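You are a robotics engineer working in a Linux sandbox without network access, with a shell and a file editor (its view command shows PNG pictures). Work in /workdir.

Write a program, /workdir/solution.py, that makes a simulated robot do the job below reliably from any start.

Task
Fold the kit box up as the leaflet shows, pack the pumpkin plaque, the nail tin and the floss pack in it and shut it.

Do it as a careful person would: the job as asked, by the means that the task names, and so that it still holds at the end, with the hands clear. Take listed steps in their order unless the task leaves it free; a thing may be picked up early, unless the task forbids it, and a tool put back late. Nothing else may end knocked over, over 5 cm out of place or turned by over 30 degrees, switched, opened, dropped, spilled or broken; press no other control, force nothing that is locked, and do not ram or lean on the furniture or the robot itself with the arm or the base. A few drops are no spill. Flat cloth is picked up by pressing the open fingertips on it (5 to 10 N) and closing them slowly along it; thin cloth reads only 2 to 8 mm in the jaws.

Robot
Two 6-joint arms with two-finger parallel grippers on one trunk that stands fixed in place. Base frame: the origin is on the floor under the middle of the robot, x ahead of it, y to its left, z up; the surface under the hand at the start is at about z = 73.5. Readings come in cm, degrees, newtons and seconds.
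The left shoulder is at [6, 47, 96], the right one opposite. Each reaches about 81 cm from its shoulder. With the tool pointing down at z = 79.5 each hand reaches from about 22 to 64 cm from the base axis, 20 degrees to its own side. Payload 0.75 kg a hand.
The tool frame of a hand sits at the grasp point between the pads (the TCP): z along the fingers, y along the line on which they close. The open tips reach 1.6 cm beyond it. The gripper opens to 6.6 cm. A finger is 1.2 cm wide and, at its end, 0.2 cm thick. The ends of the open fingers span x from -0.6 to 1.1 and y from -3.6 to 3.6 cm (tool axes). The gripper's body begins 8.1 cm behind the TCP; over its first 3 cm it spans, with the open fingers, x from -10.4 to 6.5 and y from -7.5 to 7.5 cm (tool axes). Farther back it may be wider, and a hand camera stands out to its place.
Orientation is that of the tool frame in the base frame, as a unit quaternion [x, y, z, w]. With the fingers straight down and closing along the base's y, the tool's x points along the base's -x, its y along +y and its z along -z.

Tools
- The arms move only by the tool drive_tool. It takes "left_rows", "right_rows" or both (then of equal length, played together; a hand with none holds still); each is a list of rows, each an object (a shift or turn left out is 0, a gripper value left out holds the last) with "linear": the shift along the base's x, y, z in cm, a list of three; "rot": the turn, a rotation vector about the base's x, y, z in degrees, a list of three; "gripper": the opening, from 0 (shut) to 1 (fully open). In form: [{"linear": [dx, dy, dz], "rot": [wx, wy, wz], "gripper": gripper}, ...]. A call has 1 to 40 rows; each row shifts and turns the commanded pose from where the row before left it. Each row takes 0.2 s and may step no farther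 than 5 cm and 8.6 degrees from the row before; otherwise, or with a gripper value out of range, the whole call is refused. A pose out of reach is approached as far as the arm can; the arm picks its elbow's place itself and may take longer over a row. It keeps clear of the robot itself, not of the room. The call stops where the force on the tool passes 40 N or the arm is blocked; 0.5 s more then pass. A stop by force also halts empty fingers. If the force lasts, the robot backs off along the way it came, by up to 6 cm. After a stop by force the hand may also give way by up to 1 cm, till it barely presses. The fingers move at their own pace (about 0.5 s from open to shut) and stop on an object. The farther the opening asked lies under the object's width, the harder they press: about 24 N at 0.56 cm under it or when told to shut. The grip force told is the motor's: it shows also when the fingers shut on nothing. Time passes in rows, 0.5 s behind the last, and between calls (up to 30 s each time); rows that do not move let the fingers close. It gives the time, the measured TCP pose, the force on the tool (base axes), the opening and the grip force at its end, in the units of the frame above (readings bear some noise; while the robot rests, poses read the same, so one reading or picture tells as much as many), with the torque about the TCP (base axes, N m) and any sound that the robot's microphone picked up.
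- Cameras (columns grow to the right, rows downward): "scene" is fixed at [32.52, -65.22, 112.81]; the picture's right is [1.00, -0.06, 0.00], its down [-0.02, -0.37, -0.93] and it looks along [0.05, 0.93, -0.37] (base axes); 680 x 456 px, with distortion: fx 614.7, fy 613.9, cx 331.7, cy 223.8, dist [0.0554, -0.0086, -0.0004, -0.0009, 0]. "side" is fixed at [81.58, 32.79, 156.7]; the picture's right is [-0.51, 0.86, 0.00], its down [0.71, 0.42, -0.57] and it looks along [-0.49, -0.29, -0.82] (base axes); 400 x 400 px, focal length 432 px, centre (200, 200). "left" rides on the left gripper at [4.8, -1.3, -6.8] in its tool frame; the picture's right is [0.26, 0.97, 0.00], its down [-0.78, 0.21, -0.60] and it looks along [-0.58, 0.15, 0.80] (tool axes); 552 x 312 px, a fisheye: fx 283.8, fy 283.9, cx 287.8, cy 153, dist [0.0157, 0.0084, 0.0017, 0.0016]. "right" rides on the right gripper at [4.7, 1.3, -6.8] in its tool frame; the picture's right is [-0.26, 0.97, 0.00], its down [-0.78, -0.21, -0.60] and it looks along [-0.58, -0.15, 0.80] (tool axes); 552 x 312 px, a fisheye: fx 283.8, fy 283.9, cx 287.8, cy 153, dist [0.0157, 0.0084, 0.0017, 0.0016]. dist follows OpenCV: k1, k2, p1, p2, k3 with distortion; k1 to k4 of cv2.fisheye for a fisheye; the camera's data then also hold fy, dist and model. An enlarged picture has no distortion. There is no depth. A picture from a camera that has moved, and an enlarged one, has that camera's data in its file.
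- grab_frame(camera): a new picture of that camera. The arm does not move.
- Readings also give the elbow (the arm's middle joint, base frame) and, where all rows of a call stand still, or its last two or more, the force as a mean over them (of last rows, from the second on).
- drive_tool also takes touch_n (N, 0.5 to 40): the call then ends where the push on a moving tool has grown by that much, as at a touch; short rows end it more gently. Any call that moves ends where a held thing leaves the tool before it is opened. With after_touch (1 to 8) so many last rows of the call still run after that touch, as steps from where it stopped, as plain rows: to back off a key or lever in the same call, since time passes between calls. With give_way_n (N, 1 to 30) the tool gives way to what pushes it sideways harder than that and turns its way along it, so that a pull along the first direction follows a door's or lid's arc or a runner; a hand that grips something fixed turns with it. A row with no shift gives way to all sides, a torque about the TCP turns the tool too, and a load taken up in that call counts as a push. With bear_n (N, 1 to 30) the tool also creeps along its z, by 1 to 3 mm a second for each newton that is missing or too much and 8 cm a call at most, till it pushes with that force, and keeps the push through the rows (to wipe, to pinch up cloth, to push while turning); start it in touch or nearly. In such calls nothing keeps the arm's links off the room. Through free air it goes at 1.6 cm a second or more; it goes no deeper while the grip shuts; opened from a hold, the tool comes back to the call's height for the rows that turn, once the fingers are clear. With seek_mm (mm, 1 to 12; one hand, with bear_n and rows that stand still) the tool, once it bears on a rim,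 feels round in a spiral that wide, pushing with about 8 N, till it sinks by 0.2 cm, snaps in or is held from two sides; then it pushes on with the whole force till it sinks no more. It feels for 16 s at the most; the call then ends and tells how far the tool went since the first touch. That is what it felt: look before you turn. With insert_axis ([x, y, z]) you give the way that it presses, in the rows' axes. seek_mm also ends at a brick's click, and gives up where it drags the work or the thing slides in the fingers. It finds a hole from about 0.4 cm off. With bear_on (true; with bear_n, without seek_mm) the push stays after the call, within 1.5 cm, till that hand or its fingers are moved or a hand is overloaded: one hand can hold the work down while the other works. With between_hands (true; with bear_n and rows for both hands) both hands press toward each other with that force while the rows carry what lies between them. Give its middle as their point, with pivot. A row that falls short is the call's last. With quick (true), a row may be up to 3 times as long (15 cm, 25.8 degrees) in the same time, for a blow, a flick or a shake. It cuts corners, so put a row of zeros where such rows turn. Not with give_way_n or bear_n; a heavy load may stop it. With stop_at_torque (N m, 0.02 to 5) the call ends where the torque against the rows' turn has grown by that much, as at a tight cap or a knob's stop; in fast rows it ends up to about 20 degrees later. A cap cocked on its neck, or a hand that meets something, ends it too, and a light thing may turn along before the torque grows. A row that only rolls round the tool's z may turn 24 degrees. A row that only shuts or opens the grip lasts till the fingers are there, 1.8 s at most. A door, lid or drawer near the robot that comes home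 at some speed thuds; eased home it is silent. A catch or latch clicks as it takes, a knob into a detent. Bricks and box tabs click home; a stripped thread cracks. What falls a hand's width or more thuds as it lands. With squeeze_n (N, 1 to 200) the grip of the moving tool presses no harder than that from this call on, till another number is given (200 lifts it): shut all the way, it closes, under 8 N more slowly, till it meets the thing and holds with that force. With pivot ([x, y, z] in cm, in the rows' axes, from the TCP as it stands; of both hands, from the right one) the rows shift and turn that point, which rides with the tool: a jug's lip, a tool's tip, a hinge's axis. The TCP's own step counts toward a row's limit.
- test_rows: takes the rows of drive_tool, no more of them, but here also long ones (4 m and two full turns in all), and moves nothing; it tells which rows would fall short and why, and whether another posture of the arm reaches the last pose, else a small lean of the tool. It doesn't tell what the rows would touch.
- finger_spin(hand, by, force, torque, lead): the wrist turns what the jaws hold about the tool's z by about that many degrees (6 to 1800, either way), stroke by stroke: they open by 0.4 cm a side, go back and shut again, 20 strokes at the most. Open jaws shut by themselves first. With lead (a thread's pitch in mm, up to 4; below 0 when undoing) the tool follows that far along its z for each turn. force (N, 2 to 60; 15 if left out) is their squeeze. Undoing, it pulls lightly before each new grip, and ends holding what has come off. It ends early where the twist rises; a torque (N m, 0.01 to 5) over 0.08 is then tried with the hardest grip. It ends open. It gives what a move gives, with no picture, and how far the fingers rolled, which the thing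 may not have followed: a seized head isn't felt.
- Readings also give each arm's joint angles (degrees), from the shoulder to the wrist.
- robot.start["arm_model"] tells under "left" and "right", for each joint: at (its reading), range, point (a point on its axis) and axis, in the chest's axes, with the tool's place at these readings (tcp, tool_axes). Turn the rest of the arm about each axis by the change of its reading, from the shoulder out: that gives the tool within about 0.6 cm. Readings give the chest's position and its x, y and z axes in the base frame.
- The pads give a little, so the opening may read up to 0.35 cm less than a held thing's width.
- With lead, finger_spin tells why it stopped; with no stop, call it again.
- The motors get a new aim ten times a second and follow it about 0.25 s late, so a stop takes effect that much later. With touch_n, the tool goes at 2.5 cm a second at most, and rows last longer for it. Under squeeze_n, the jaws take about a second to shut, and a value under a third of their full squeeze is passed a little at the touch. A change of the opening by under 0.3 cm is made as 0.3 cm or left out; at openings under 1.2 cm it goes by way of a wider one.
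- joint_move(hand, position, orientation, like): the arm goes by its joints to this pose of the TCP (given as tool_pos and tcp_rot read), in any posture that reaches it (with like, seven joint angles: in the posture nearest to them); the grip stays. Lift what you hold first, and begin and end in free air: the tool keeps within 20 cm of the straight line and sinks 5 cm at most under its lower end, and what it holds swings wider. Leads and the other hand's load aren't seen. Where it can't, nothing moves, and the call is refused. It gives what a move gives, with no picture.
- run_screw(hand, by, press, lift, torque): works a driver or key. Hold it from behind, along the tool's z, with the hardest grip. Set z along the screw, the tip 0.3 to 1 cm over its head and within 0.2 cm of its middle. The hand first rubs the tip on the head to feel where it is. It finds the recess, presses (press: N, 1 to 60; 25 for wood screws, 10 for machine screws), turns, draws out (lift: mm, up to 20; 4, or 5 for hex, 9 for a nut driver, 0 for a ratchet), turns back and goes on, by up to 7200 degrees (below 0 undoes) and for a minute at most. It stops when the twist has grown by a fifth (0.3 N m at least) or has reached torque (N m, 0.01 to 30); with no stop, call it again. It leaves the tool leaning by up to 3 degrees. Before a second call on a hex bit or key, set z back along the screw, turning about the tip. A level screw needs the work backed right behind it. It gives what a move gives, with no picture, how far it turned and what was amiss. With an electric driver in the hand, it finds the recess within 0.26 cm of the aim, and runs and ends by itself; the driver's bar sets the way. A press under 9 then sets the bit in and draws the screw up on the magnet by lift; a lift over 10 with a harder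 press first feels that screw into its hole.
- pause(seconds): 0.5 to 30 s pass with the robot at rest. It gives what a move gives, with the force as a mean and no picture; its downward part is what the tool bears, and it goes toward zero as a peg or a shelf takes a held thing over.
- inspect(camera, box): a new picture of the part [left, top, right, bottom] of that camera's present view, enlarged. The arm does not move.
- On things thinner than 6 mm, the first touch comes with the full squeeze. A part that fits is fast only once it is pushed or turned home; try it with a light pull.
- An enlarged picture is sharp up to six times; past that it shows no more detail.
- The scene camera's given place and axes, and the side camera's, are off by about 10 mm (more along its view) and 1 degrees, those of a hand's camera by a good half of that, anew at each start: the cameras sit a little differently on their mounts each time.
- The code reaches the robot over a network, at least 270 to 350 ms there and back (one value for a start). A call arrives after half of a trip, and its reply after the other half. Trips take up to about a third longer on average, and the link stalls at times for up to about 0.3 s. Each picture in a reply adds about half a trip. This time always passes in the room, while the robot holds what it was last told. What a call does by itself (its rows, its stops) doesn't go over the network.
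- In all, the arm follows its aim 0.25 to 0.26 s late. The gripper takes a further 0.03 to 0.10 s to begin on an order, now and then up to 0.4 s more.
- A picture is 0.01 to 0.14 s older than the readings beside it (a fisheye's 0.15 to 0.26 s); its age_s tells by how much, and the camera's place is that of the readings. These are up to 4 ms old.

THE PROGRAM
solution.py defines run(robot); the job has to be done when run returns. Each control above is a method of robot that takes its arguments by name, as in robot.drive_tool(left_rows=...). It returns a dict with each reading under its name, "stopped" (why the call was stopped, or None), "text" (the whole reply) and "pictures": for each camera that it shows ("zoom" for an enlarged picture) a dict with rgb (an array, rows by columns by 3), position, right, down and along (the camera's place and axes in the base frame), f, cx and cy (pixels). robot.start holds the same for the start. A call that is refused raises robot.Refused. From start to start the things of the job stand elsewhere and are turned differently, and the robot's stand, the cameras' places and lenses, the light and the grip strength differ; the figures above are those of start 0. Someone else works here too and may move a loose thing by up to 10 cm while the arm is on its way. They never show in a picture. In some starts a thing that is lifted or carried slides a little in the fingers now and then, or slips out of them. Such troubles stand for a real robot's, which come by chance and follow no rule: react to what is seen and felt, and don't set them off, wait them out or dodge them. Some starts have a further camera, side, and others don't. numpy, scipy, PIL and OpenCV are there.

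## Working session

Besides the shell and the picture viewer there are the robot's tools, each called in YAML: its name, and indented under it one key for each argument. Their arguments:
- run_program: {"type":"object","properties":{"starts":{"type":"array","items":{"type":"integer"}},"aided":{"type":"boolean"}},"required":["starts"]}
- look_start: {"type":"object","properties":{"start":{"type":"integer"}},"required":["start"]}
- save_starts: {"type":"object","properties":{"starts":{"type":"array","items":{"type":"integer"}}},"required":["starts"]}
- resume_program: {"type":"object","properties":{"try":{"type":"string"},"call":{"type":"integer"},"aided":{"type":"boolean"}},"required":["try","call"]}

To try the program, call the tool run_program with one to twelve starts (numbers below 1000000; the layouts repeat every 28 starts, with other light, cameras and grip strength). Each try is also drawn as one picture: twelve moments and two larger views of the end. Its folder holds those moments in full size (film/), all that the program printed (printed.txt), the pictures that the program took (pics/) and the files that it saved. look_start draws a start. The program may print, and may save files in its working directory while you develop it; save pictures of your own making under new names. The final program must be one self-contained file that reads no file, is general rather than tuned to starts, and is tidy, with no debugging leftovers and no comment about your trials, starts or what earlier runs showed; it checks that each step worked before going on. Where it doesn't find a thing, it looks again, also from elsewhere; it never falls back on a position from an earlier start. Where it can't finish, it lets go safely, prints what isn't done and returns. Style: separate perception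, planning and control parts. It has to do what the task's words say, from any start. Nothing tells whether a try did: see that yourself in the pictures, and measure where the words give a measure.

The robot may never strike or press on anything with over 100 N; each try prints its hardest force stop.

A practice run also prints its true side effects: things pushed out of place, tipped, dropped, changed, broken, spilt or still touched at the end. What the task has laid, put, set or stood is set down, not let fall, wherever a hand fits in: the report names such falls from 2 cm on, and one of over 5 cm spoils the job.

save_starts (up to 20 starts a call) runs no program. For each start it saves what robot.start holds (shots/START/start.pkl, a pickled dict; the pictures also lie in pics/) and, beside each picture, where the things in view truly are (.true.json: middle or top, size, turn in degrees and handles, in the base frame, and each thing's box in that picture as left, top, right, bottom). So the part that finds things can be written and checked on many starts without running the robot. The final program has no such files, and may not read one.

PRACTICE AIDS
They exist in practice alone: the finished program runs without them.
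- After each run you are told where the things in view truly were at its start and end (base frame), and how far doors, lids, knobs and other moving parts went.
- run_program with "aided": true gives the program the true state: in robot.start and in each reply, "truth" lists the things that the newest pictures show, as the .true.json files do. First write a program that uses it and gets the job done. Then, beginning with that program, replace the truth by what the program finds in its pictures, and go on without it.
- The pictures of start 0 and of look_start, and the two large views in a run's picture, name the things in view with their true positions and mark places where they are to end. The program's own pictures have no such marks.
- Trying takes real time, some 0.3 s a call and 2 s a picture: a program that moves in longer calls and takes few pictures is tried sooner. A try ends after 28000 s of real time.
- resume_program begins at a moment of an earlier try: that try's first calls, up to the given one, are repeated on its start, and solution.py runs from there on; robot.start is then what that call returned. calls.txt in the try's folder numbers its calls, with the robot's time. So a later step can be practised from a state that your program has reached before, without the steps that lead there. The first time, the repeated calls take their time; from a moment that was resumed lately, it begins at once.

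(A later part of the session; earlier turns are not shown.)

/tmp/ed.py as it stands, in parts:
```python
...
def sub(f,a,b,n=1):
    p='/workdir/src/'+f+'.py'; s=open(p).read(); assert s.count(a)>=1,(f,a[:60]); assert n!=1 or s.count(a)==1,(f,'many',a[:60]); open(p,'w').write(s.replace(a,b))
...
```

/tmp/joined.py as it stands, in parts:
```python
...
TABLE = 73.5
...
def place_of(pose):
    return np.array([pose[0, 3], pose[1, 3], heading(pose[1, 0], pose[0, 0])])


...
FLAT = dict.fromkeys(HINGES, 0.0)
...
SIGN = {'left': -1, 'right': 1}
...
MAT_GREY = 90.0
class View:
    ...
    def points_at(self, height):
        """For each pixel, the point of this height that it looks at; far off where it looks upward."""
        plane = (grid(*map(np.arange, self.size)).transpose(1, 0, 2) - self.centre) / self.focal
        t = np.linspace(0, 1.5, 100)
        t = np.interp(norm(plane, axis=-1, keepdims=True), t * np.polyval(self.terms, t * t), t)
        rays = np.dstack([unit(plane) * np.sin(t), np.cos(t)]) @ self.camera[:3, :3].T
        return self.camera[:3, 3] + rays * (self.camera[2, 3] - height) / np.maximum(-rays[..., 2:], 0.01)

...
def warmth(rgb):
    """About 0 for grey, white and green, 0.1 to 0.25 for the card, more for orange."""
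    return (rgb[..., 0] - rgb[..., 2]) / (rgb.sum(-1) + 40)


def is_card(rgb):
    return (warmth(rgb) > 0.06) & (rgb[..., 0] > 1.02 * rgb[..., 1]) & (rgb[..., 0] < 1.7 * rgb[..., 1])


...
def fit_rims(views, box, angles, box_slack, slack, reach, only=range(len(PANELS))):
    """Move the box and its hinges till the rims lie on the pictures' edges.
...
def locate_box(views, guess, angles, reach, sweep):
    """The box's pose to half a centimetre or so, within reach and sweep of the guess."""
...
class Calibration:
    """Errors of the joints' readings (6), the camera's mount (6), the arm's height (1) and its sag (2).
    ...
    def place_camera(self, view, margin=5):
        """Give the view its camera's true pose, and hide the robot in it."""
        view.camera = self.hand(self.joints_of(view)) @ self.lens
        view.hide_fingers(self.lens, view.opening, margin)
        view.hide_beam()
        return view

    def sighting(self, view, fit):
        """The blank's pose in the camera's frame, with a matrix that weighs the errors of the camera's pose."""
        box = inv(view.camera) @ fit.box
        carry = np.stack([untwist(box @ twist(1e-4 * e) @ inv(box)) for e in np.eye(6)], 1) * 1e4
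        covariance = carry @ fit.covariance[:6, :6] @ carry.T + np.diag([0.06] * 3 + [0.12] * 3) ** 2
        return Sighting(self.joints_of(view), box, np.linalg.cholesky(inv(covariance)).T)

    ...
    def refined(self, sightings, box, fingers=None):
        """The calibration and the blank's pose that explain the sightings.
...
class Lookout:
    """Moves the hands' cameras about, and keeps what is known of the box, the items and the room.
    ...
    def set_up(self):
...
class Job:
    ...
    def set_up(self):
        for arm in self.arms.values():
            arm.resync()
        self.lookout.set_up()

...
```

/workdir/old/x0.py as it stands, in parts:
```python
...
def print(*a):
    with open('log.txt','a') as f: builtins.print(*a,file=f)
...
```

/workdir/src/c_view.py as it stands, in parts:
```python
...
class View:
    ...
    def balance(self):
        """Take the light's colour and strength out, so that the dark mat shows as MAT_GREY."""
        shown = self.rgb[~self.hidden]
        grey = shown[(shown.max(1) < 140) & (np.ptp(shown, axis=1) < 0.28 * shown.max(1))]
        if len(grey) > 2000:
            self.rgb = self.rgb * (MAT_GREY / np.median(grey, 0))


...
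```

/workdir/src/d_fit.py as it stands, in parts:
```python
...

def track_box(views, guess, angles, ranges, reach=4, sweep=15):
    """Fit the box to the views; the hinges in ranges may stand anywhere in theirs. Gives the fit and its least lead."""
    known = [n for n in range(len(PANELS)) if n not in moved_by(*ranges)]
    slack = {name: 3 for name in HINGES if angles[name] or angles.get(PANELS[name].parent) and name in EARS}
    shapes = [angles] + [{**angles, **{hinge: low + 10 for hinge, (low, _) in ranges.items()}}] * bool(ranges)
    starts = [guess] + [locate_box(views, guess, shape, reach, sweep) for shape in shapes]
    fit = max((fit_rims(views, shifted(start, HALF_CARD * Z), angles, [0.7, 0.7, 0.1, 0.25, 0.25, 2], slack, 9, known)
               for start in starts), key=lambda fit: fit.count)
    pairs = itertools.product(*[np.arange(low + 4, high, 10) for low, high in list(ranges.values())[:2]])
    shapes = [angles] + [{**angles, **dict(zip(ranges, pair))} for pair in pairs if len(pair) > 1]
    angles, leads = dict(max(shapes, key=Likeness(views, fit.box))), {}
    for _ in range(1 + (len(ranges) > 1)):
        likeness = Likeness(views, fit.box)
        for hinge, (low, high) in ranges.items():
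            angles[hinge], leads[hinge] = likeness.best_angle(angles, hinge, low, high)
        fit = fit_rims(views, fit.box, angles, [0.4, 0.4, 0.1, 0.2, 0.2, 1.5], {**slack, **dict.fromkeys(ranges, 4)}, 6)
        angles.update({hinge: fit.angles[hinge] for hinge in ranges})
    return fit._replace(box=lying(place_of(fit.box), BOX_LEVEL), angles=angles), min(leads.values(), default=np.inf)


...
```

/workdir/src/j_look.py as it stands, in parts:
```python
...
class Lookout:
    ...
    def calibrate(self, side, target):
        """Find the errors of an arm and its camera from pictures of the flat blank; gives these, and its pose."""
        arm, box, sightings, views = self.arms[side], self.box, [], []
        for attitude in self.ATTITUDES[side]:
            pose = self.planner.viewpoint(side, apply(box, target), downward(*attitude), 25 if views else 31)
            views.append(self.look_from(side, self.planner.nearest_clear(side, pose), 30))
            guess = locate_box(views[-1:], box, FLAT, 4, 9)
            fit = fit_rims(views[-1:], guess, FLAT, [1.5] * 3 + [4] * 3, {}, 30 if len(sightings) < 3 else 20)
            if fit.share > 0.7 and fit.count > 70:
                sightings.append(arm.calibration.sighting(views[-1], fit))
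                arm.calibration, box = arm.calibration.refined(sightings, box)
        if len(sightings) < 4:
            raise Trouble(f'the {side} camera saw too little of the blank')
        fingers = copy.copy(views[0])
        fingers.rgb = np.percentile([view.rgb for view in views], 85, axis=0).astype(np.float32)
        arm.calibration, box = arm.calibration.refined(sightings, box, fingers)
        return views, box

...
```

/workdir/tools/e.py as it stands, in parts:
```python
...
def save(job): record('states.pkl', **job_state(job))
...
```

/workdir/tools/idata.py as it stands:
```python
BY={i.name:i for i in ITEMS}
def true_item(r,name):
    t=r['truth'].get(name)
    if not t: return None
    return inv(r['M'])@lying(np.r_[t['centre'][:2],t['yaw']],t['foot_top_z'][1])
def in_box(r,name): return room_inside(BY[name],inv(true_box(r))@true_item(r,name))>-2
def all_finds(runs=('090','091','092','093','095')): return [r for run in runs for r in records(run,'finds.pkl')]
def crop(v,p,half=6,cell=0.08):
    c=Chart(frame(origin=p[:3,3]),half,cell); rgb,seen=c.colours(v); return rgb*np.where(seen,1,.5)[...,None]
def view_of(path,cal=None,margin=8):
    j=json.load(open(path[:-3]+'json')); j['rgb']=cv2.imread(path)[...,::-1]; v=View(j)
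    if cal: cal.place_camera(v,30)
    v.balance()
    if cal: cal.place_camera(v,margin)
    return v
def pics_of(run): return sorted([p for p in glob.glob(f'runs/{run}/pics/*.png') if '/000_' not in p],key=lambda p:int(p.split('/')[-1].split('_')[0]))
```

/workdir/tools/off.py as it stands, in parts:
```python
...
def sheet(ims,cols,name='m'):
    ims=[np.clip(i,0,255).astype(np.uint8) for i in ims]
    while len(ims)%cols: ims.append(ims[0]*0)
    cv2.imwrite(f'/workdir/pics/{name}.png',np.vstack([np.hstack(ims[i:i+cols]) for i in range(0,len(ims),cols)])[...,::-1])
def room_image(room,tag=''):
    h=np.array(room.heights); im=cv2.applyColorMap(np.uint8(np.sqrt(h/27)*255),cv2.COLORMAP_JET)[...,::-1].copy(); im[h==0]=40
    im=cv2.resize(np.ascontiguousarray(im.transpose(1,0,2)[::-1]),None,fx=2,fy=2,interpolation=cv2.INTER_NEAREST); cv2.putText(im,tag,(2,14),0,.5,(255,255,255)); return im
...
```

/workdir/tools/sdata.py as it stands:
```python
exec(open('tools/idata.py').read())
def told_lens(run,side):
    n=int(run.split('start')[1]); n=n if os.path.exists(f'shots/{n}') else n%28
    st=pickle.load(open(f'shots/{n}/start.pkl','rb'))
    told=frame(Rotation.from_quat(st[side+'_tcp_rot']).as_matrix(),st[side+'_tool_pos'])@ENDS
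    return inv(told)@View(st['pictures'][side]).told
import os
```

View /workdir/pics/m.png

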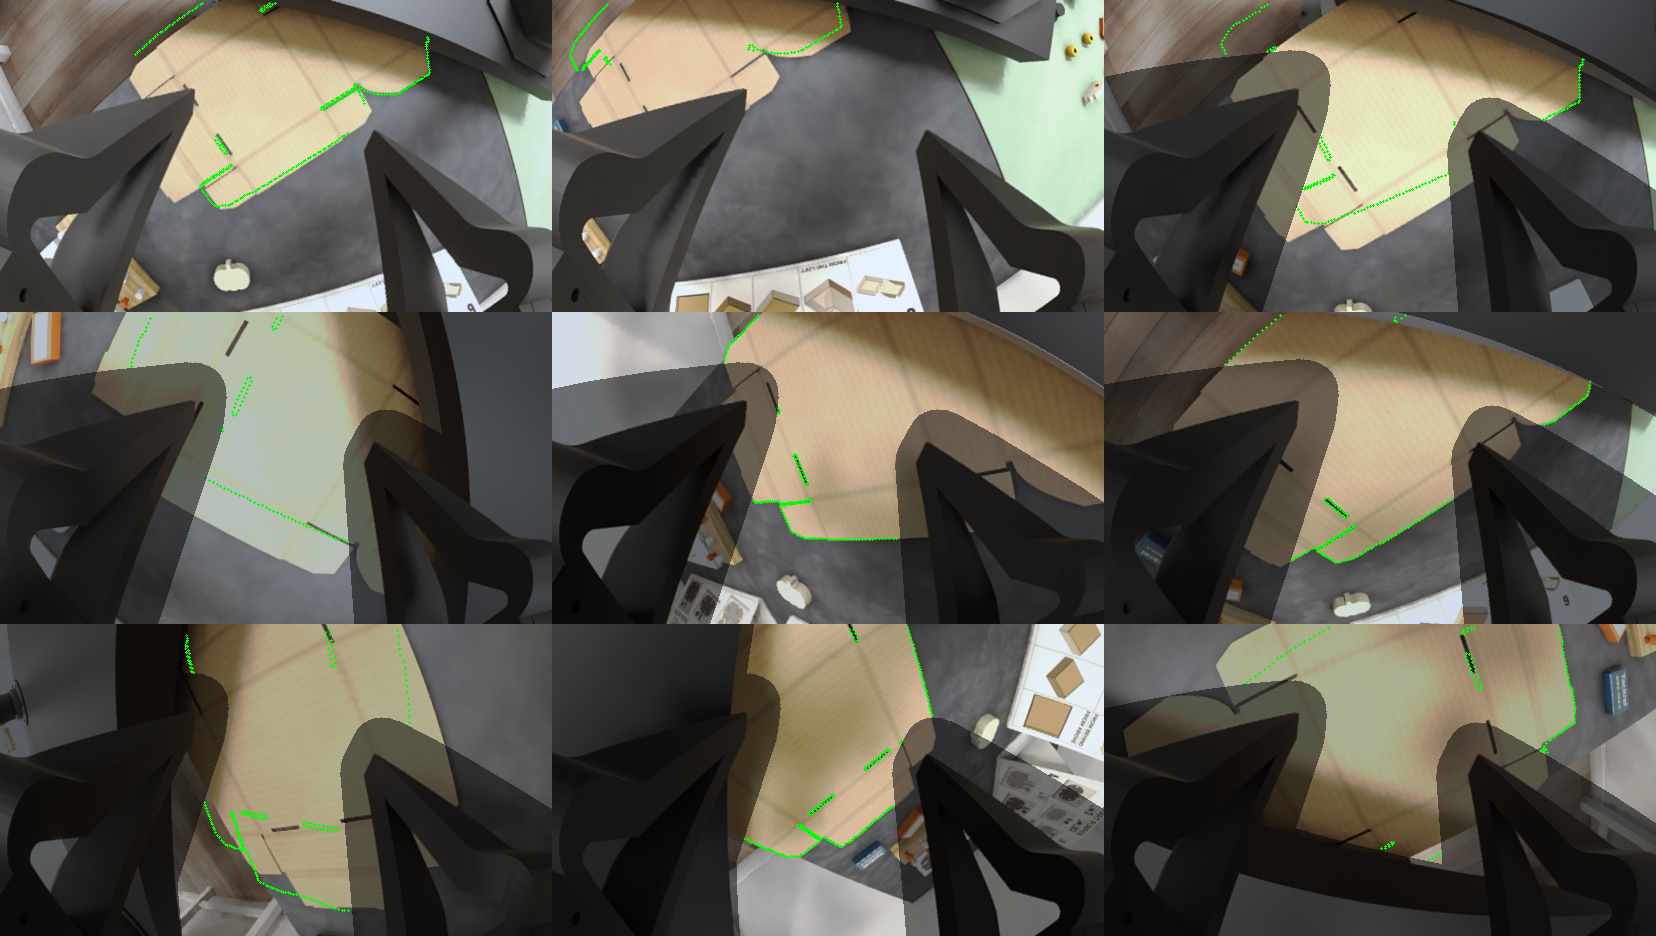

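```bash
cd /workdir && cat > /tmp/s2.py <<'EOF'
exec(open('tools/sdata.py').read())
run='099_start92'
ps=[p for p in pics_of(run) if 'left' in p][:11]
cal=Calibration('left',told_lens(run,'left'))
ims=[]
for p in [ps[i] for i in (4,5,8,10)]:
    raw=cv2.imread(p)[...,::-1]; v=view_of(p,cal,30)
    print(p, [ (tuple(raw[y,x]), v.rgb[y,x].round(), warmth(v.rgb[y,x]).round(3)) for x,y in [(270,120),(270,180),(200,40)]])
    ims+=[v.rgb,is_card(v.rgb)[...,None]*np.ones(3)*255,np.clip(warmth(v.rgb)*1000,0,255)[...,None]*np.ones(3)]
sheet(ims,3)
EOF
tools/py /tmp/s2.py; grep -n "is_card\|warmth\|card_votes" src/*.py
```

```text
runs/099_start92/pics/017_left.png [((np.uint8(255), np.uint8(244), np.uint8(187)), array([232., 234., 191.], dtype=float32), np.float32(0.058)), ((np.uint8(255), np.uint8(252), np.uint8(192)), array([232., 241., 196.], dtype=float32), np.float32(0.05)), ((np.uint8(196), np.uint8(169), np.uint8(122)), array([178., 162., 125.], dtype=float32), np.float32(0.106))]
runs/099_start92/pics/019_left.png [((np.uint8(255), np.uint8(255), np.uint8(215)), array([182., 193., 174.], dtype=float32), np.float32(0.013)), ((np.uint8(254), np.uint8(255), np.uint8(223)), array([181., 193., 181.], dtype=float32), np.float32(0.001)), ((np.uint8(255), np.uint8(255), np.uint8(214)), array([182., 193., 174.], dtype=float32), np.float32(0.015))]
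runs/099_start92/pics/028_left.png [((np.uint8(255), np.uint8(237), np.uint8(180)), array([179., 172., 135.], dtype=float32), np.float32(0.084)), ((np.uint8(254), np.uint8(225), np.uint8(171)), array([179., 163., 128.], dtype=float32), np.float32(0.099)), ((np.uint8(122), np.uint8(90), np.uint8(55)), array([86., 65., 41.], dtype=float32), np.float32(0.192))]
runs/099_start92/pics/034_left.png [((np.uint8(255), np.uint8(255), np.uint8(199)), array([171., 177., 143.], dtype=float32), np.float32(0.053)), ((np.uint8(159), np.uint8(132), np.uint8(80)), array([107.,  91.,  58.], dtype=float32), np.float32(0.166)), ((np.uint8(255), np.uint8(253), np.uint8(196)), array([171., 175., 141.], dtype=float32), np.float32(0.057))]
src/c_view.py:117:def warmth(rgb):
src/c_view.py:122:def is_card(rgb):
src/c_view.py:123:    return (warmth(rgb) > 0.06) & (rgb[..., 0] > 1.02 * rgb[..., 1]) & (rgb[..., 0] < 1.7 * rgb[..., 1])
src/c_view.py:126:def card_votes(rgb):
src/c_view.py:127:    return 2.0 * is_card(rgb) - 1
src/d_fit.py:55:        inward = redder / (inner[..., 0] + 30) * (warmth(inner) > 0.035)
src/d_fit.py:56:        outward = -slope[..., 0] / (outer[..., 0] + 30) * (warmth(outer) > 0.035) * self.either_way[:, None]
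src/d_fit.py:114:        self.votes = [seen * card_votes(rgb) for rgb, seen in map(self.chart.colours, views)]
src/d_fit.py:131:    return best_match(views, lying((38, 14, 0), BOX_LEVEL), panel_outlines(FLAT), card_votes, 36, 1.0, 24,
src/d_fit.py:139:        guess = best_match(views, guess, outlines, card_votes, 40, 1.0, reach, np.arange(-sweep, sweep + 1, 3), 0.3)
src/d_fit.py:141:    return best_match(views, guess, outlines, card_votes, 40, 0.5, reach, np.arange(-sweep, sweep + 1, 1.5), 0.5)
src/d_h_room.py:27:    labels, mask = large_parts(is_pale(view.rgb) & ~is_card(view.rgb), 500), np.zeros(view.hidden.shape, np.uint8)
```

View /workdir/pics/m.png

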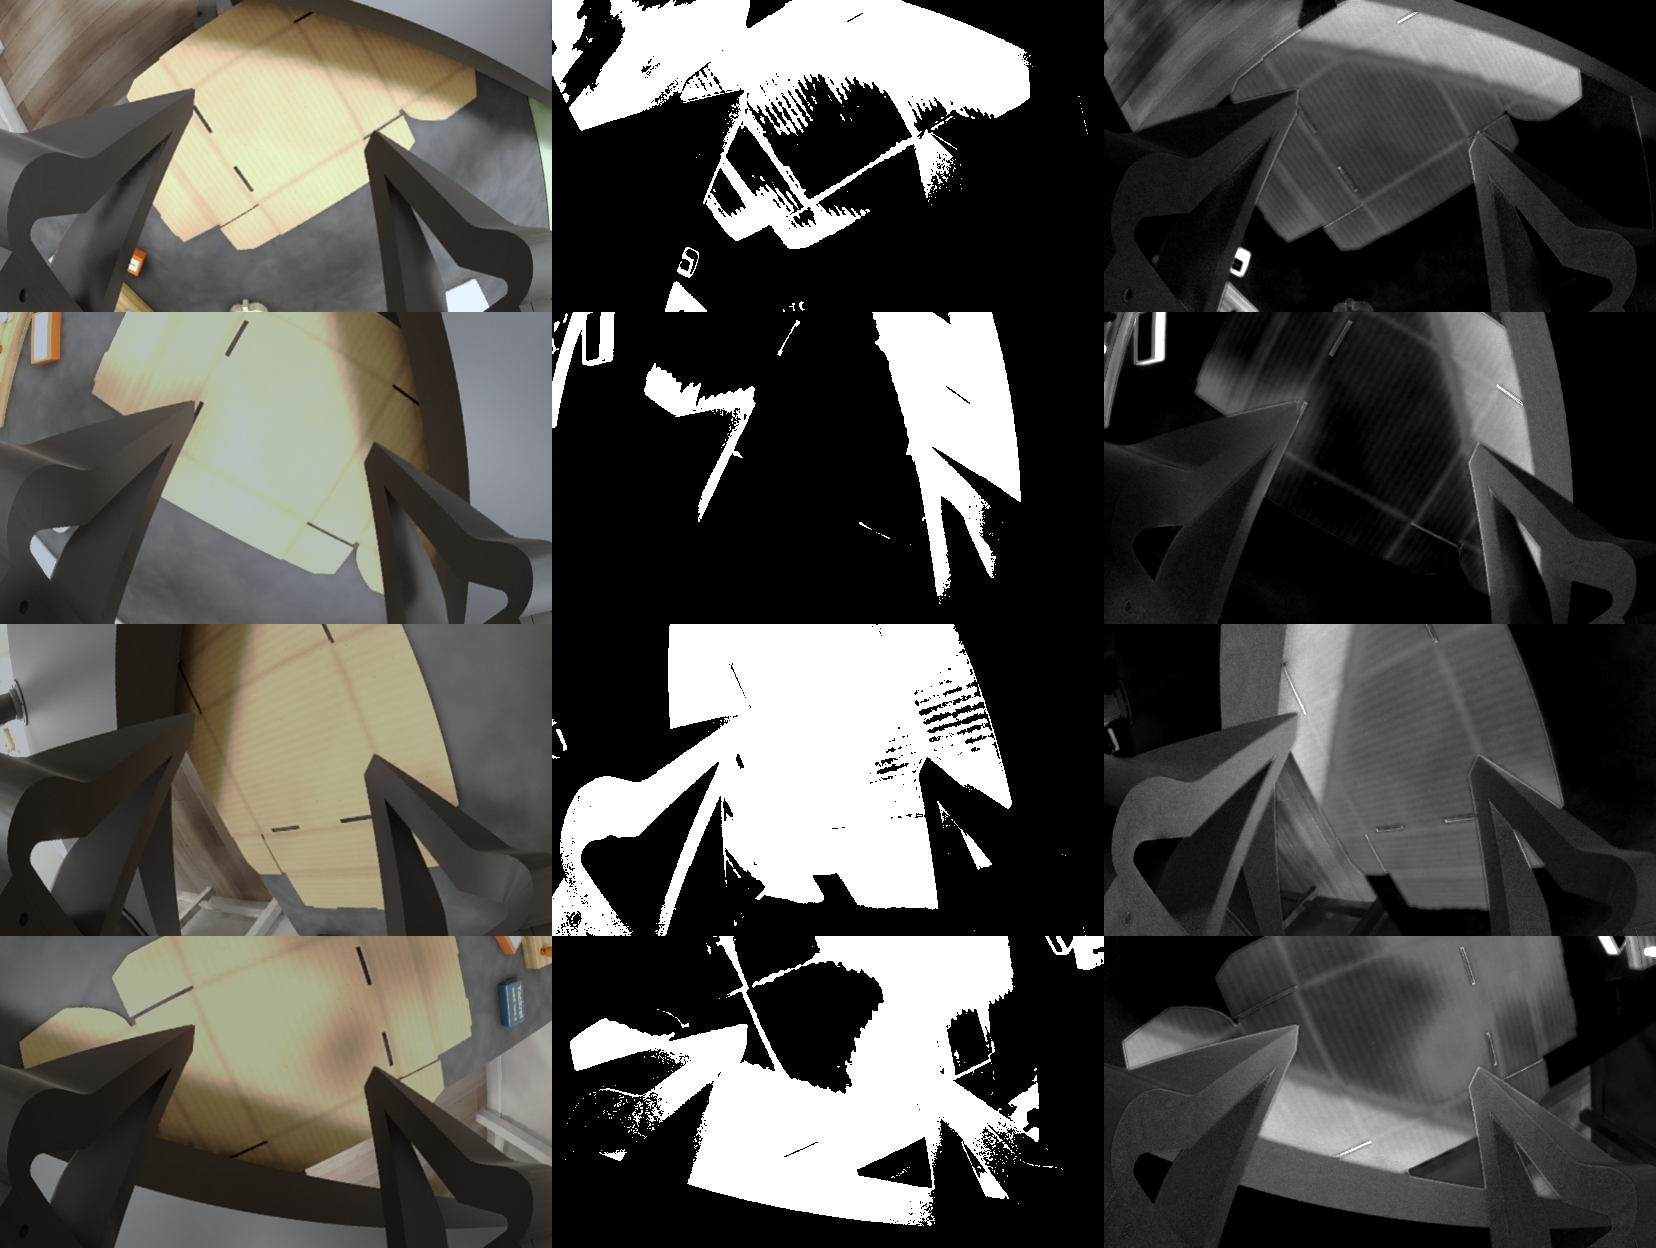

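```bash
cd /workdir && cat src/d_items.py src/d_h_room.py; cat tools/inew.py; ls runs | tail -70 | tr '\n' ' '; nproc
```

```text
# ---------------------------------------------------------------- the things to be packed
# An item's frame lies in its top face, with y across its narrow way.
ITEM_HEIGHT, ITEM_RADIUS = 1.6, 3.4
ITEM_TOP = TABLE + ITEM_HEIGHT


# Tints: above 0 for an item's colour, and lower by about 1 for the mat and the card.
def paleness(rgb):
    return 2.5 * np.log((rgb.min(-1) + 15) / (MAT_GREY + 5))


def blueness(rgb):
    return (rgb[..., 2] - 1.2 * rgb[..., 0] - 5) / 30


def orangeness(rgb):
    return (rgb[..., 0] - 1.15 * rgb[..., 1] - 22) / 45


def slopes(picture):
    return np.dstack(np.gradient(cv2.GaussianBlur(np.float32(picture), (0, 0), 1)))


def prism(top, height):
    """Its faces, the top one first."""
    return [top] + [np.array([a, b, b - height * Z, a - height * Z]) for a, b in zip(top, np.roll(top, -1, 0))]


class Item:
    """A prism that is known by its outline, along which its tint falls off; a cuboid may also stand on its edge.

    least is the outline's share that has to show, slot its place (x, y, yaw) in the box, grips a hand's yaws on it.
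    """

    def __init__(self, name, half_outline, tint, least, slot, grips=(0, 90)):
        self.name, self.tint, self.least, self.slot = name, tint, least, lying(slot, HALF_CARD + ITEM_HEIGHT)
        self.grips = np.add.outer((0, 180), grips).ravel()
        self.top = np.array([(x, y, 0) for x, y in mirrored(half_outline)])
        self.half = np.abs(self.top).max(0) + ITEM_HEIGHT * Z
        self.faces, width = prism(self.top, ITEM_HEIGHT), 2 * self.half[1]
        on_edge = prism(self.top * (1, ITEM_HEIGHT / width, 1) + (width - ITEM_HEIGHT) * Z, width)
        self.postures, self.period = ([self.faces, on_edge], 180) if len(self.top) == 4 else ([[self.top]], 360)

    def edges(self, view, chart):
        """The ways in which the tint rises; their length nears 1 at a clear edge."""
        rgb, seen = chart.colours(view)
        tint = self.tint(rgb)
        slope, tinted = slopes(tint), ndimage.maximum_filter(tint, 2 * round(0.5 / chart.cell) + 1) > 0
        weight = tinted * ndimage.minimum_filter(seen, 5) / np.hypot(norm(slope, axis=-1), 0.08)
        return np.float32(slope * weight[..., None])

    def match(self, views, pose, faces, cell, reach, yaws, pull=0.0):
        """The pose near the given one at which the outline fits best, and the share of it that the best view shows."""
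        wide, narrow = Chart(pose, 6 + reach, cell), Chart(pose, 6, cell)
        edges = [self.edges(view, wide) for view in views]
        shifts, matches = grid(*[np.arange(-reach, reach + cell / 2, cell)] * 2, [0])[:, :, 0], []
        for yaw in yaws:
            outlines = [slopes(narrow.shadow(view, [face @ turn(Z, yaw).T for face in faces])) for view in views]
            shares = np.array([cv2.matchTemplate(seen, outline, cv2.TM_CCORR) / (norm(outline, axis=-1).sum() + 1)
                               for seen, outline in zip(edges, outlines)])
            merit = np.cbrt(np.sum(shares * shares * shares, 0)) - pull * norm(shifts, axis=-1) / reach
            i, j = np.unravel_index(merit.argmax(), merit.shape)
            matches.append((merit[i, j], pose @ frame(turn(Z, yaw), shifts[i, j]), shares[:, i, j].max()))
        return max(matches, key=lambda match: match[0])[1:]

    def find(self, views, near, reach):
        """Its pose within reach of a point at its top's height; None if no view shows it.

        Glare may wash out part of its outline, so less of that has to show right at the point.
        """
        matches = []
        for faces in self.postures:
            pose, _ = self.match(views, frame(origin=near), faces[:1], 0.25, reach, range(0, self.period, 12), 0.1)
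            pose, _ = self.match(views, pose, faces, 0.2, 4, range(-20, 21, 5))
            matches.append(self.match(views, pose, faces, 0.1, 0.4, range(-6, 7, 2)))
        pose, share = max(matches, key=lambda match: match[1])
        return pose if share > self.least - 0.12 * (norm(pose[:3, 3] - near) < 1) else None


PUMPKIN = [(0.9, -2.65), (2.2, -2.1), (2.85, -0.9), (2.85, 0.2), (2.2, 1.35), (1.2, 1.8), (0.45, 1.7), (0.4, 2.65)]
ITEMS = [Item('pumpkin plaque', PUMPKIN, paleness, 0.67, (0, 3.3, 90), (0, 60, 90, 120)),
         Item('nail tin', [(2.8, -1.9), (2.8, 1.9)], blueness, 0.55, (-2.55, -2.7, 90)),
         Item('floss pack', [(2.9, -1.7), (2.9, 1.7)], orangeness, 0.56, (2.65, -2.7, 90))]


# ---------------------------------------------------------------- what else stands on the table
TALLEST, LOW = 27.0, 5.0
LEAFLET_WIDTH, LEAFLET_LEAN = 40.0, 23.0


def is_mat(rgb, brightest=1.35):
    """The dark grey mat, or the green one beside it."""
    grey = (rgb.mean(-1) < brightest * MAT_GREY) & (np.ptp(rgb, axis=-1) < 0.2 * rgb.mean(-1))
    return grey | (rgb.mean(-1) > 0.8 * MAT_GREY) & (rgb[..., 1] > 1.06 * rgb[..., ::2].max(-1))


def is_pale(rgb):
    red, green = rgb[..., 0], rgb[..., 1]
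    return (rgb.min(-1) > 1.5 * MAT_GREY) & (green > 0.9 * red) & (green < 1.1 * red)


def large_parts(mask, least):
    """The numbered regions of a mask; those of fewer pixels are left out."""
    labels, _ = ndimage.label(mask)
    return labels * (np.bincount(labels.ravel()) > least)[labels]


def sheets_in(view):
    """Where a view shows large pale things such as the leaflet; nothing else on the table stands tall."""
    labels, mask = large_parts(is_pale(view.rgb) & ~is_card(view.rgb), 500), np.zeros(view.hidden.shape, np.uint8)
    for label in np.unique(labels)[1:]:
        cv2.fillPoly(mask, [cv2.convexHull(np.argwhere(labels == label)[:, ::-1].astype(np.int32))], 1)
    return cv2.dilate(cv2.morphologyEx(mask, cv2.MORPH_CLOSE, np.ones((31, 31))), np.ones((7, 7))) > 0


def with_leaning_leaflet(heights):
    """The heights, less the air over the leaflet, which leans back from the longest straight edge of what is tall."""
    places, tall = grid(*Room.ticks()[:2]), heights > LOW
    edge = places[tall & ndimage.binary_dilation(heights == 0) & np.all(places > (BEAM_EDGE + 4, -15), -1)]
    offsets, lines = np.arange(30, 80, 0.25), []
    for axes in turn(Z, np.arange(-40, 90, 1.0))[:, :2, :2]:
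        behind, along = (edge @ axes).T
        offset = offsets[np.sum(np.abs(behind[:, None] - offsets) < 0.6, 0).argmax()]
        foot = np.sort(np.r_[along[np.abs(behind - offset) < 0.6], np.inf])
        lines.append((max(np.split(foot, np.flatnonzero(np.diff(foot) > 5) + 1), key=len), axes, offset))
    foot, axes, offset = max(lines, key=lambda line: len(line[0]))
    if len(foot) * Room.CELL < 15:
        return heights
    behind, along = np.moveaxis(places @ axes - (offset, 0), -1, 0)
    over = np.abs(along - (foot[0] + foot[-1]) / 2) < max(LEAFLET_WIDTH - np.ptp(foot) / 2, np.ptp(foot) / 2) + 5
    return np.where(over, np.minimum(heights, np.maximum(behind / np.tan(np.radians(LEAFLET_LEAN)), LOW)), heights)


class Room:
    """Heights of the obstacles over the table, and distances from them. What has not been seen counts as tall."""
    CELL, CORNER, SHAPE = 0.5, np.array([0, -50, TABLE]), (160, 240, 64)

    def __init__(self, heights=TALLEST):
        self.heights = np.broadcast_to(heights, self.SHAPE[:2])
        x, _, z = np.ix_(*self.ticks())
        solid = np.where(x > BEAM_EDGE + 3, z - TABLE < self.heights[..., None],
                         (x <= BEAM_EDGE) & (z >= BEAM_BOTTOM) & (z <= BEAM_TOP))
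        self.field = self.CELL * (ndimage.distance_transform_edt(~solid) - ndimage.distance_transform_edt(solid))

    @classmethod
    def ticks(cls):
        return [start + cls.CELL * np.arange(count) for start, count in zip(cls.CORNER, cls.SHAPE)]

    @classmethod
    def heights_from(cls, view, known):
        """How high things may be, as the view shows the mat behind them; known are polygons that count as mat."""
        bare = cv2.morphologyEx(np.uint8(is_mat(cv2.blur(view.rgb, (3, 3)), 1.7)), cv2.MORPH_OPEN, np.ones((7, 7)))
        for polygon in known:
            corners = view.pixels(apply(inv(view.camera), np.linspace(polygon, np.roll(polygon, -1, 0), 6, axis=1)))
            corners = [corners.reshape(-1, 2).round().astype(np.int32)]
            cv2.polylines(cv2.fillPoly(bare, corners, 1), corners, True, 1, 9)
        bare = cv2.morphologyEx(bare, cv2.MORPH_CLOSE, np.ones((7, 7)))
        bare, low = (large_parts(mask & ~view.hidden, 3000) > 0 for mask in (bare > 0, ~sheets_in(view)))
        levels = np.array([0, 1, 2, 3, 4, 5, 6, 8, 10, 13, 16, 20])
        pixels = view.pixels(apply(inv(view.camera), grid(*cls.ticks()[:2], TABLE + levels)))
        u, v = np.moveaxis(np.clip(pixels, 0, view.size - 1).round().astype(int), -1, 0)
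        return np.where(view.sees(pixels) & (bare[v, u] | low[v, u] & (levels >= LOW)), levels, TALLEST).min(-1)

    def distance(self, points):
        cells = np.clip((points - self.CORNER) / self.CELL, 0, np.array(self.SHAPE) - 1).round().astype(int)
        return self.field[tuple(np.moveaxis(cells, -1, 0))]
def slopes(picture):
    return np.dstack(np.gradient(cv2.GaussianBlur(np.float32(picture), (0, 0), 1)))
TINT={'pumpkin plaque': lambda c: np.log((c.min(-1)+15)/95)/0.4,
      'nail tin': lambda c: ((c[...,2]-c[...,0])/(c.sum(-1)+30)-0.07)/0.1,
      'floss pack': lambda c: ((c[...,0]-c[...,1])/(c.sum(-1)+60)-0.09)/0.1}
SOFT=0.08
def edges(item,view,chart):
    rgb,seen=chart.colours(view); tint=TINT[item.name](rgb); s=slopes(tint)
    near=ndimage.maximum_filter(tint,round(1/chart.cell)|1)>0
    return np.float32(s/np.hypot(norm(s,axis=-1,keepdims=True),SOFT)*(near&ndimage.binary_erosion(seen,iterations=2))[...,None])
def scores(item,view,pose,polys,cell,reach,yaws):
    wide,narrow=Chart(pose,6+reach,cell),Chart(pose,6,cell); e=edges(item,view,wide); out=[]
    for yaw in yaws:
        t=slopes(narrow.shadow(view,[p@turn(Z,yaw).T for p in polys])); t/=norm(t,axis=-1).sum()
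        out.append(cv2.matchTemplate(e,t,cv2.TM_CCORR))
    return np.array(out)
def match(item,view,pose,polys,cell,reach,yaws,avoid=None):
    s=scores(item,view,pose,polys,cell,reach,yaws); sh=grid(*[np.arange(s.shape[1])*cell-reach]*2,[0])[:,:,0]
    if avoid is not None: s=s-2*(norm((apply(pose,sh)-avoid[:3,3])[...,:2],axis=-1)<4)
    k,i,j=np.unravel_index(s.argmax(),s.shape)
    return s[k,i,j],pose@frame(turn(Z,yaws[k]),sh[i,j])
def find(item,view,near,reach,avoid=None):
    polys=[item.top] if 'plaque' in item.name else item.faces
    s0,p=match(item,view,frame(origin=near),polys,0.2,reach,range(0,360 if 'plaque' in item.name else 180,10),avoid)
    s1,p=match(item,view,p,polys,0.2,1.6,range(-10,11,5))
    s2,p=match(item,view,p,polys,0.1,0.4,range(-6,7,2))
    return p,(s0,s1,s2)
090_start8 090_start9 091_start10 091_start11 091_start13 091_start14 091_start16 091_start17 091_start18 091_start19 091_start20 091_start21 091_start22 091_start23 092_start0 092_start13 092_start15 092_start18 092_start20 092_start24 092_start25 092_start26 092_start27 092_start3 092_start6 092_start8 093_start29 093_start30 093_start32 093_start33 093_start34 093_start35 093_start37 093_start38 093_start41 093_start43 093_start46 093_start52 094_start56 094_start59 094_start64 094_start67 094_start68 094_start70 094_start72 094_start73 094_start75 094_start76 094_start77 094_start78 095_start59 095_start64 095_start67 095_start70 095_start73 096_start73 097_start73 098_start59 099_start102 099_start104 099_start79 099_start80 099_start84 099_start85 099_start87 099_start90 099_start92 099_start97 099_start98 099_start99 2
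```

```bash
cd /workdir && cat > /tmp/s3.py <<'EOF'
exec(open('tools/sdata.py').read())
runs=[r.split('/')[-1] for r in sorted(glob.glob('runs/09[012349]_*'))]
seen=set()
for run in runs:
    n=run.split('start')[1]
    if n in seen: continue
    seen.add(n)
    ps=[p for p in pics_of(run) if 'left' in p][:11]
    if len(ps)<11: continue
    cal=Calibration('left',told_lens(run,'left'))
    def stat(p,sel):
        raw=cv2.imread(p)[...,::-1]; v=view_of(p,cal,30); x=v.points_at(TABLE)[...,0]
        m=(raw[...,0]>250)&~v.hidden&sel(x); m=ndimage.binary_erosion(m,iterations=2)
        return (v.rgb[...,1]/(v.rgb[...,2]+.1))[m], (m&~is_card(v.rgb)).sum()
    a=np.concatenate([stat(p,lambda x:x>58)[0] for p in ps[2:4]]); b=[stat(p,lambda x:(x<45)&(x>20)) for p in ps[4:]]
    bb=np.concatenate([x[0] for x in b])
    print(n,'leaflet',len(a),np.percentile(a,[50,90]).round(2) if len(a) else '','card',len(bb),np.percentile(bb,[2,10,50]).round(2) if len(bb) else '',[int(x[1]//1000) for x in b])
EOF
tools/py /tmp/s3.py
```

```text
24 leaflet 8011 [1.06 1.07] card 53227 [1.24 1.25 1.26] [0, 0, 0, 0, 0, 0, 0]
25 leaflet 0  card 0  [0, 0, 0, 0, 0, 0, 0]
26 leaflet 8159 [1.01 1.06] card 20629 [1.2  1.21 1.24] [0, 1, 0, 0, 0, 0, 0]
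27 leaflet 11109 [1.05 1.07] card 0  [0, 0, 0, 0, 0, 0, 0]
29 leaflet 24689 [0.98 1.04] card 183068 [1.   1.11 1.2 ] [0, 26, 0, 2, 25, 0, 33]
30 leaflet 9607 [1.06 1.07] card 54822 [1.23 1.26 1.3 ] [0, 0, 0, 0, 0, 0, 0]
32 leaflet 26409 [1.06 1.06] card 8102 [1.29 1.31 1.32] [0, 0, 0, 0, 0, 0, 0]
33 leaflet 1789 [0.95 0.96] card 1 [0.96 0.96 0.96] [0, 0, 0, 0, 0, 0, 0]
34 leaflet 0  card 23856 [1.26 1.27 1.29] [0, 0, 0, 0, 0, 0, 0]
35 leaflet 29796 [1.01 1.07] card 115512 [0.99 1.21 1.23] [1, 1, 0, 3, 14, 0, 11]
37 leaflet 33711 [0.98 1.03] card 59204 [1.2  1.22 1.24] [0, 0, 0, 0, 15, 0, 0]
38 leaflet 33086 [0.96 1.03] card 149701 [1.12 1.16 1.2 ] [0, 43, 0, 0, 28, 0, 30]
41 leaflet 11 [0.96 0.96] card 6109 [0.92 0.92 0.94] [1, 0, 0, 1, 0, 0, 2]
43 leaflet 10797 [0.99 1.04] card 46534 [1.19 1.2  1.21] [0, 0, 0, 0, 0, 0, 0]
46 leaflet 0  card 81 [1.03 1.04 1.31] [0, 0, 0, 0, 0, 0, 0]
52 leaflet 3959 [1.04 1.06] card 32154 [1.22 1.25 1.28] [0, 0, 0, 0, 0, 0, 0]
56 leaflet 0  card 495 [1.01 1.22 1.23] [0, 0, 0, 0, 0, 0, 0]
59 leaflet 29535 [0.97 1.05] card 102273 [1.17 1.19 1.23] [0, 0, 4, 0, 0, 0, 0]
64 leaflet 1799 [0.92 0.94] card 0  [0, 0, 0, 0, 0, 0, 0]
67 leaflet 25 [1.02 1.02] card 24094 [0.99 1.21 1.26] [0, 0, 0, 0, 0, 0, 0]
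68 leaflet 25352 [1.   1.03] card 0  [0, 0, 0, 0, 0, 0, 0]
70 leaflet 0  card 17143 [1.25 1.26 1.27] [0, 0, 0, 0, 0, 0, 0]
72 leaflet 0  card 41 [1.   1.   1.01] [0, 0, 0, 0, 0, 0, 0]
73 leaflet 0  card 15052 [1.22 1.23 1.25] [0, 0, 0, 0, 0, 0, 0]
75 leaflet 0  card 0  [0, 0, 0, 0, 0, 0, 0]
76 leaflet 10560 [0.98 1.01] card 816 [0.96 0.97 1.24] [0, 0, 0, 0, 0, 0, 0]
77 leaflet 4431 [1.01 1.03] card 352 [1.02 1.09 1.26] [0, 0, 0, 0, 0, 0, 0]
78 leaflet 3930 [1.06 1.08] card 6677 [1.18 1.22 1.24] [0, 0, 0, 0, 0, 0, 0]
102 leaflet 10853 [1.06 1.08] card 896 [1.11 1.19 1.29] [0, 0, 0, 0, 0, 0, 0]
104 leaflet 24620 [1.02 1.05] card 75290 [0.99 1.23 1.26] [0, 0, 2, 1, 7, 0, 6]
79 leaflet 0  card 0  [0, 0, 0, 0, 0, 0, 0]
80 leaflet 1338 [1.03 1.05] card 1787 [1.22 1.23 1.24] [0, 0, 0, 0, 0, 0, 0]
84 leaflet 18148 [1.04 1.06] card 87769 [1.21 1.22 1.24] [0, 0, 3, 0, 1, 0, 0]
85 leaflet 32117 [1.01 1.03] card 78145 [1.05 1.2  1.23] [7, 0, 0, 0, 2, 0, 9]
87 leaflet 0  card 0  [0, 0, 0, 0, 0, 0, 0]
90 leaflet 0  card 5758 [1.22 1.23 1.24] [0, 0, 0, 0, 0, 0, 0]
92 leaflet 14001 [0.96 1.06] card 123898 [1.04 1.1  1.22] [13, 34, 0, 0, 1, 0, 17]
97 leaflet 572 [1.03 1.05] card 107010 [0.94 1.19 1.21] [12, 1, 0, 2, 0, 0, 3]
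98 leaflet 9171 [1.04 1.04] card 52608 [1.05 1.21 1.28] [1, 0, 0, 0, 0, 0, 0]
99 leaflet 1954 [1.04 1.05] card 137 [1.2  1.21 1.22] [0, 0, 0, 0, 0, 0, 0]
```

```bash
cd /workdir && cat tools/ed.py && PYTHONPATH=tools python3 - <<'EOF'
from ed import *
sub('c_view','''        """Take the light's colour and strength out, so that the dark mat shows as MAT_GREY."""
        shown = self.rgb[~self.hidden]
''','''        """Take the light's colour and strength out, so that the dark mat shows as MAT_GREY.

        Overexposed card looks yellow; it gets back the red that the camera has cut off.
        """
        shown, overexposed = self.rgb[~self.hidden], self.rgb[..., 0] > 250
''')
sub('c_view','''        if len(grey) > 2000:
            self.rgb = self.rgb * (MAT_GREY / np.median(grey, 0))
''','''        red, green, blue = np.moveaxis(self.rgb * (MAT_GREY / np.median(grey, 0) if len(grey) > 2000 else 1), -1, 0)
        restored = np.maximum(1.1 * green, 1.3 * blue) * (overexposed & (green > 1.11 * blue))
        self.rgb = np.dstack([np.maximum(red, restored), green, blue])
''')
sub('d_fit','''def track_box(''','''def fit_blank(view, guess, reach):
    """The flat blank as one view shows it, whose camera may be some degrees off."""
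    return max((fit_rims([view], start, FLAT, [1.5] * 3 + [4] * 3, {}, reach)
                for start in (locate_box([view], guess, FLAT, 4, 9), guess)), key=lambda fit: fit.count)


def track_box(''')
sub('j_look','''        arm, box, sightings, views = self.arms[side], self.box, [], []
''','''        arm, box, sightings, views = self.arms[side], self.box, {}, []
''')
sub('j_look','''            guess = locate_box(views[-1:], box, FLAT, 4, 9)
            fit = fit_rims(views[-1:], guess, FLAT, [1.5] * 3 + [4] * 3, {}, 30 if len(sightings) < 3 else 20)
            if fit.share > 0.7 and fit.count > 70:
                sightings.append(arm.calibration.sighting(views[-1], fit))
                arm.calibration, box = arm.calibration.refined(sightings, box)
''','''            for view in [view for view in views[::-1] if view not in sightings]:
                fit = fit_blank(arm.calibration.place_camera(view, 30), box, 30 if len(sightings) < 3 else 20)
                if fit.share > 0.7 and fit.count > 70:
                    sightings[view] = arm.calibration.sighting(view, fit)
                    arm.calibration, box = arm.calibration.refined(sightings.values(), box)
''')
sub('j_look','refined(sightings, box, fingers)','refined(sightings.values(), box, fingers)')
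EOF
cat > /tmp/s4.py <<'EOF'
exec(open('tools/sdata.py').read())
import types
runs=[r.split('/')[-1] for r in sorted(glob.glob('runs/09[2349]_*'))]
k=int(sys.argv[2]); runs=runs[::-1][k::2]
for run in runs:
    P={s:[p for p in pics_of(run) if s in p][:n] for s,n in (('left',11),('right',10))}
    if len(P['left'])<11: continue
    arms={s:types.SimpleNamespace(calibration=Calibration(s,told_lens(run,s))) for s in SIGN}
    planner=types.SimpleNamespace(viewpoint=lambda *a:None,nearest_clear=lambda *a:None,items={})
    L=Lookout(types.SimpleNamespace(arms=arms,planner=planner))
    L.look_from=lambda side,pose,margin=5: view_of(P[side].pop(0),arms[side].calibration,margin)
    L.search=lambda item,*a: print('  SEARCH',item.name) or np.eye(4)
    fits=[]; _f=fit_blank
    def fb(*a):
        f=_f(*a); fits.append(f'{f.share:.2f}'[1:4].replace('.00','1')+('' if f.count>70 else '!')); return f
    import off; off.fit_blank=fb
    try: L.set_up()
    except Exception as e: print('  ERR',repr(e))
    off.fit_blank=_f
    print(run,place_of(L.box).round(1),*fits,flush=True)
    if hasattr(planner,'room'): np.save(f'/tmp/room_{run}.npy',room_image(planner.room,run))
EOF
rm -f /tmp/room_*.npy; (OMP_NUM_THREADS=1 tools/py /tmp/s4.py 0 > /tmp/o0 2>&1 &  OMP_NUM_THREADS=1 tools/py /tmp/s4.py 1 > /tmp/o1 2>&1 &) ; cut -c1-200 runs/099_start90/log.txt | grep -v "^[0-9]* *[lr] " | tail -75
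```

```text
import re
def sub(f,a,b,n=1):
    p='/workdir/src/'+f+'.py'; s=open(p).read(); assert s.count(a)>=1,(f,a[:60]); assert n!=1 or s.count(a)==1,(f,'many',a[:60]); open(p,'w').write(s.replace(a,b))
def between(f,a,b,new):
    p='/workdir/src/'+f+'.py'; s=open(p).read(); i=s.index(a); j=s.index(b,i) if b else len(s); open(p,'w').write(s[:i]+new+s[j:])
767 right e [0.1 0.0 -0.3] 0.83/290/99
769 find nail tin [-0.2 0.1 -2.2] 0.84
769 TRACE
774 STOP stopped in row 8 (right hand): the held thing left the tool; the commanded pose is now the measured one
774 WITHDRAW Trouble('a move fell short: stopped in row 8 (right hand): the held thing left the tool; the commanded pose is now the measured one')
779 find nail tin [0.0 -0.2 -1.2] 0.77
779 haul nail tin right 1.8 w 3.8 lean 0.0 [44.8 -12.6 0.0] -> [27.3 5.8 50.9]
781 right e [0.0 0.0 -0.3] 0.84/307/99
783 find nail tin [-0.1 0.1 -1.2] 0.84
783 TRACE
795 find nail tin [0.0 -0.0 -0.2] 0.92
795 haul floss pack right 2.2 w 3.4 lean 15.0 [48.7 -3.9 41.0] -> [46.0 -8.0 0.0]
798 find floss pack [-0.1 0.0 0.8] 0.92
798 TRACE
810 find floss pack [-0.1 0.1 0.8] 0.84
810 haul floss pack right 2.5 w 3.4 lean 0.0 [45.8 -7.9 0.0] -> [31.3 2.6 50.9]
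813 right e [0.1 -0.0 -0.2] 0.83/297/99
815 find floss pack [-0.1 -0.0 0.8] 0.93
815 TRACE
827 find floss pack [0.0 -0.1 -0.2] 0.81
829 left lw=87/90 ^90 e [-0.1 0.2 -0.2] 0.79/288/9
831 left rw=93/97 ^97 e [0.0 0.1 0.1] 0.85/275/42
841 press19 m2.6 lw=102/98 ^171 e [0.0 -0.1 0.4] 0.87/334/17
843 left rw=93/96 ^97 e [0.1 -0.1 0.5] 0.81/248/33
845 left fl=56/56 ^56 e [0.0 0.1 0.3] 0.80/407/16
847 left lbe=92/92 ^92 e [-0.0 -0.0 0.4] 0.89/297/12
849 left rbe=99/98 ^98 e [-0.1 -0.1 0.3] 0.88/290/10
849 place [30.9 6.3 -38.6] -> [38.4 6.3 1.4] -1.2 -> 4.0 2.8 items 0
856 lead8 m1.0 e [0.1 0.1 0.1] 0.75/262/99
859 right e [-0.2 0.2 0.1] 0.86/397/99
862 left e [-0.0 -0.1 0.2] 0.81/403/99
862 TRACE back lid flap left wing right wing left back ear right back ear m4.0 m3.9
864 LAG right [-0.1 -0.4 -0.4] [-0.7 -0.6 1.1]
877 left ba=21/22 li=1/-1 ^3 e [0.1 -0.1 0.6] 0.84/328/56 0.80/631/99
879 left lbe=94/92 ^92 e [0.0 -0.1 0.2] 0.88/353/10
881 left rbe=97/97 ^98 e [0.0 -0.1 0.2] 0.89/313/8
884 right e [0.0 0.1 0.3] 0.82/287/99
887 left e [0.0 -0.0 0.3] 0.82/410/99
887 TRACE back lid flap left wing right wing left back ear right back ear m3.5 m3.9
901 left ba=23/26 li=4/-1 ^3 e [0.1 0.1 0.3] 0.84/338/45 0.85/625/99
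906 right e [-0.2 0.3 -0.0] 0.73/208/99 0.69/561/99
911 left e [0.0 0.0 0.1] 0.83/404/99 0.71/586/99
911 TRACE back lid flap left wing right wing left back ear right back ear m3.1 m3.8
927 WITHDRAW Trouble('a move fell short: row 6 (row 6: joint 6 at its end (1 is at the shoulder); short by 0.5 cm and 5.0 degrees)')
930 route left [-0.9 -0.9 -0.6 -0.4 -0.2 0.1 0.3 0.5 0.7 1.0 1.2 1.4]
934 left ba=47/52 li=59/54 ^92 e [-0.0 -0.1 -0.4] 0.79/258/99 0.68/597/99 OFF fl56/9
938 left ba=52/52 li=54/54 ^92 e [0.1 0.1 -0.5] 0.73/204/99 0.71/459/99 OFF rbe97/90 fl56/9
943 right e [-0.1 0.1 -0.0] 0.81/318/99 0.76/549/99 OFF fl56/9
948 left e [-0.0 0.1 -0.3] 0.66/225/99 0.63/573/99 OFF fl56/9
948 TRACE back lid flap left wing right wing left back ear right back ear m3.4 m3.9
967 left ba=51/51 li=52/53 ^92 e [0.0 0.1 0.1] 0.61/341/99 0.62/504/99 OFF rbe97/90 fl56/-6
973 left ba=52/51 li=52/53 ^92 e [0.1 0.1 -0.1] 0.58/188/99 0.58/388/99 0.69/767/14
979 right e [-0.3 0.2 0.1] 0.84/362/99 0.70/546/99
985 left e [-0.2 -0.0 -0.1] 0.83/279/99 0.72/543/99
985 TRACE back lid flap left wing right wing left back ear right back ear m3.1 m4.4
1004 left ba=50/51 li=54/53 ^92 e [-0.1 -0.1 0.1] 0.84/402/99 0.89/571/99 OFF fl-1/-7
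1008 left ba=50/51 li=55/53 ^92 e [-0.1 -0.1 0.3] 0.86/281/99 0.83/406/99 OFF fl-1/-7
1014 right e [-0.3 0.2 0.6] 0.84/319/99 0.69/562/99 OFF fl-1/-7
1020 left e [-0.2 -0.0 0.3] 0.72/271/99 0.70/554/99 OFF fl-1/-7
1020 TRACE back lid flap left wing right wing left back ear right back ear m2.8 m5.2
1039 left ba=52/51 li=52/53 ^92 e [-0.1 0.1 -0.8] 0.85/392/99 0.76/652/99 OFF fl-1/-7
1043 left ba=50/51 li=54/53 ^92 e [-0.1 0.0 -1.1] 0.82/362/99 0.79/620/99 OFF fl-1/-7
1049 right e [-0.3 0.2 -0.5] 0.79/320/99 0.71/577/99 OFF fl-1/-7
1055 left e [-0.2 -0.1 -0.5] 0.76/259/99 0.73/566/99 OFF fl-1/-7
1055 TRACE back lid flap left wing right wing left back ear right back ear m2.5 m4.8
1074 left ba=52/51 li=52/53 ^92 e [-0.2 -0.0 0.2] 0.86/342/99 0.77/678/99 OFF fl-1/-7
1078 left ba=52/51 li=52/53 ^92 e [-0.0 0.1 -0.2] 0.81/359/99 0.75/621/99 OFF fl-1/-7
1084 right e [-0.3 0.2 -0.1] 0.78/340/99 0.66/540/99 OFF fl-1/-7
1090 left e [-0.2 0.0 -0.3] 0.81/284/99 0.72/554/99 OFF fl-1/-7
1090 TRACE back lid flap left wing right wing left back ear right back ear m2.3 m4.3
1092 LAG right [-0.2 -0.4 -0.4] [-1.5 -0.5 1.5]
1109 left ba=53/51 li=52/53 ^92 e [-0.2 0.0 -0.1] 0.59/135/13 0.80/691/99 OFF fl-1/-7
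1113 left ba=51/51 li=53/53 ^92 e [-0.1 0.0 -0.3] 0.77/357/99 0.70/607/99 OFF fl-1/-7
1113 FAIL Trouble('the lid does not stay shut') [('experiment', 2410), ('work', 2270), ('shut_lid', 2253)]
1113 WITHDRAW Trouble('the lid does not stay shut')
```

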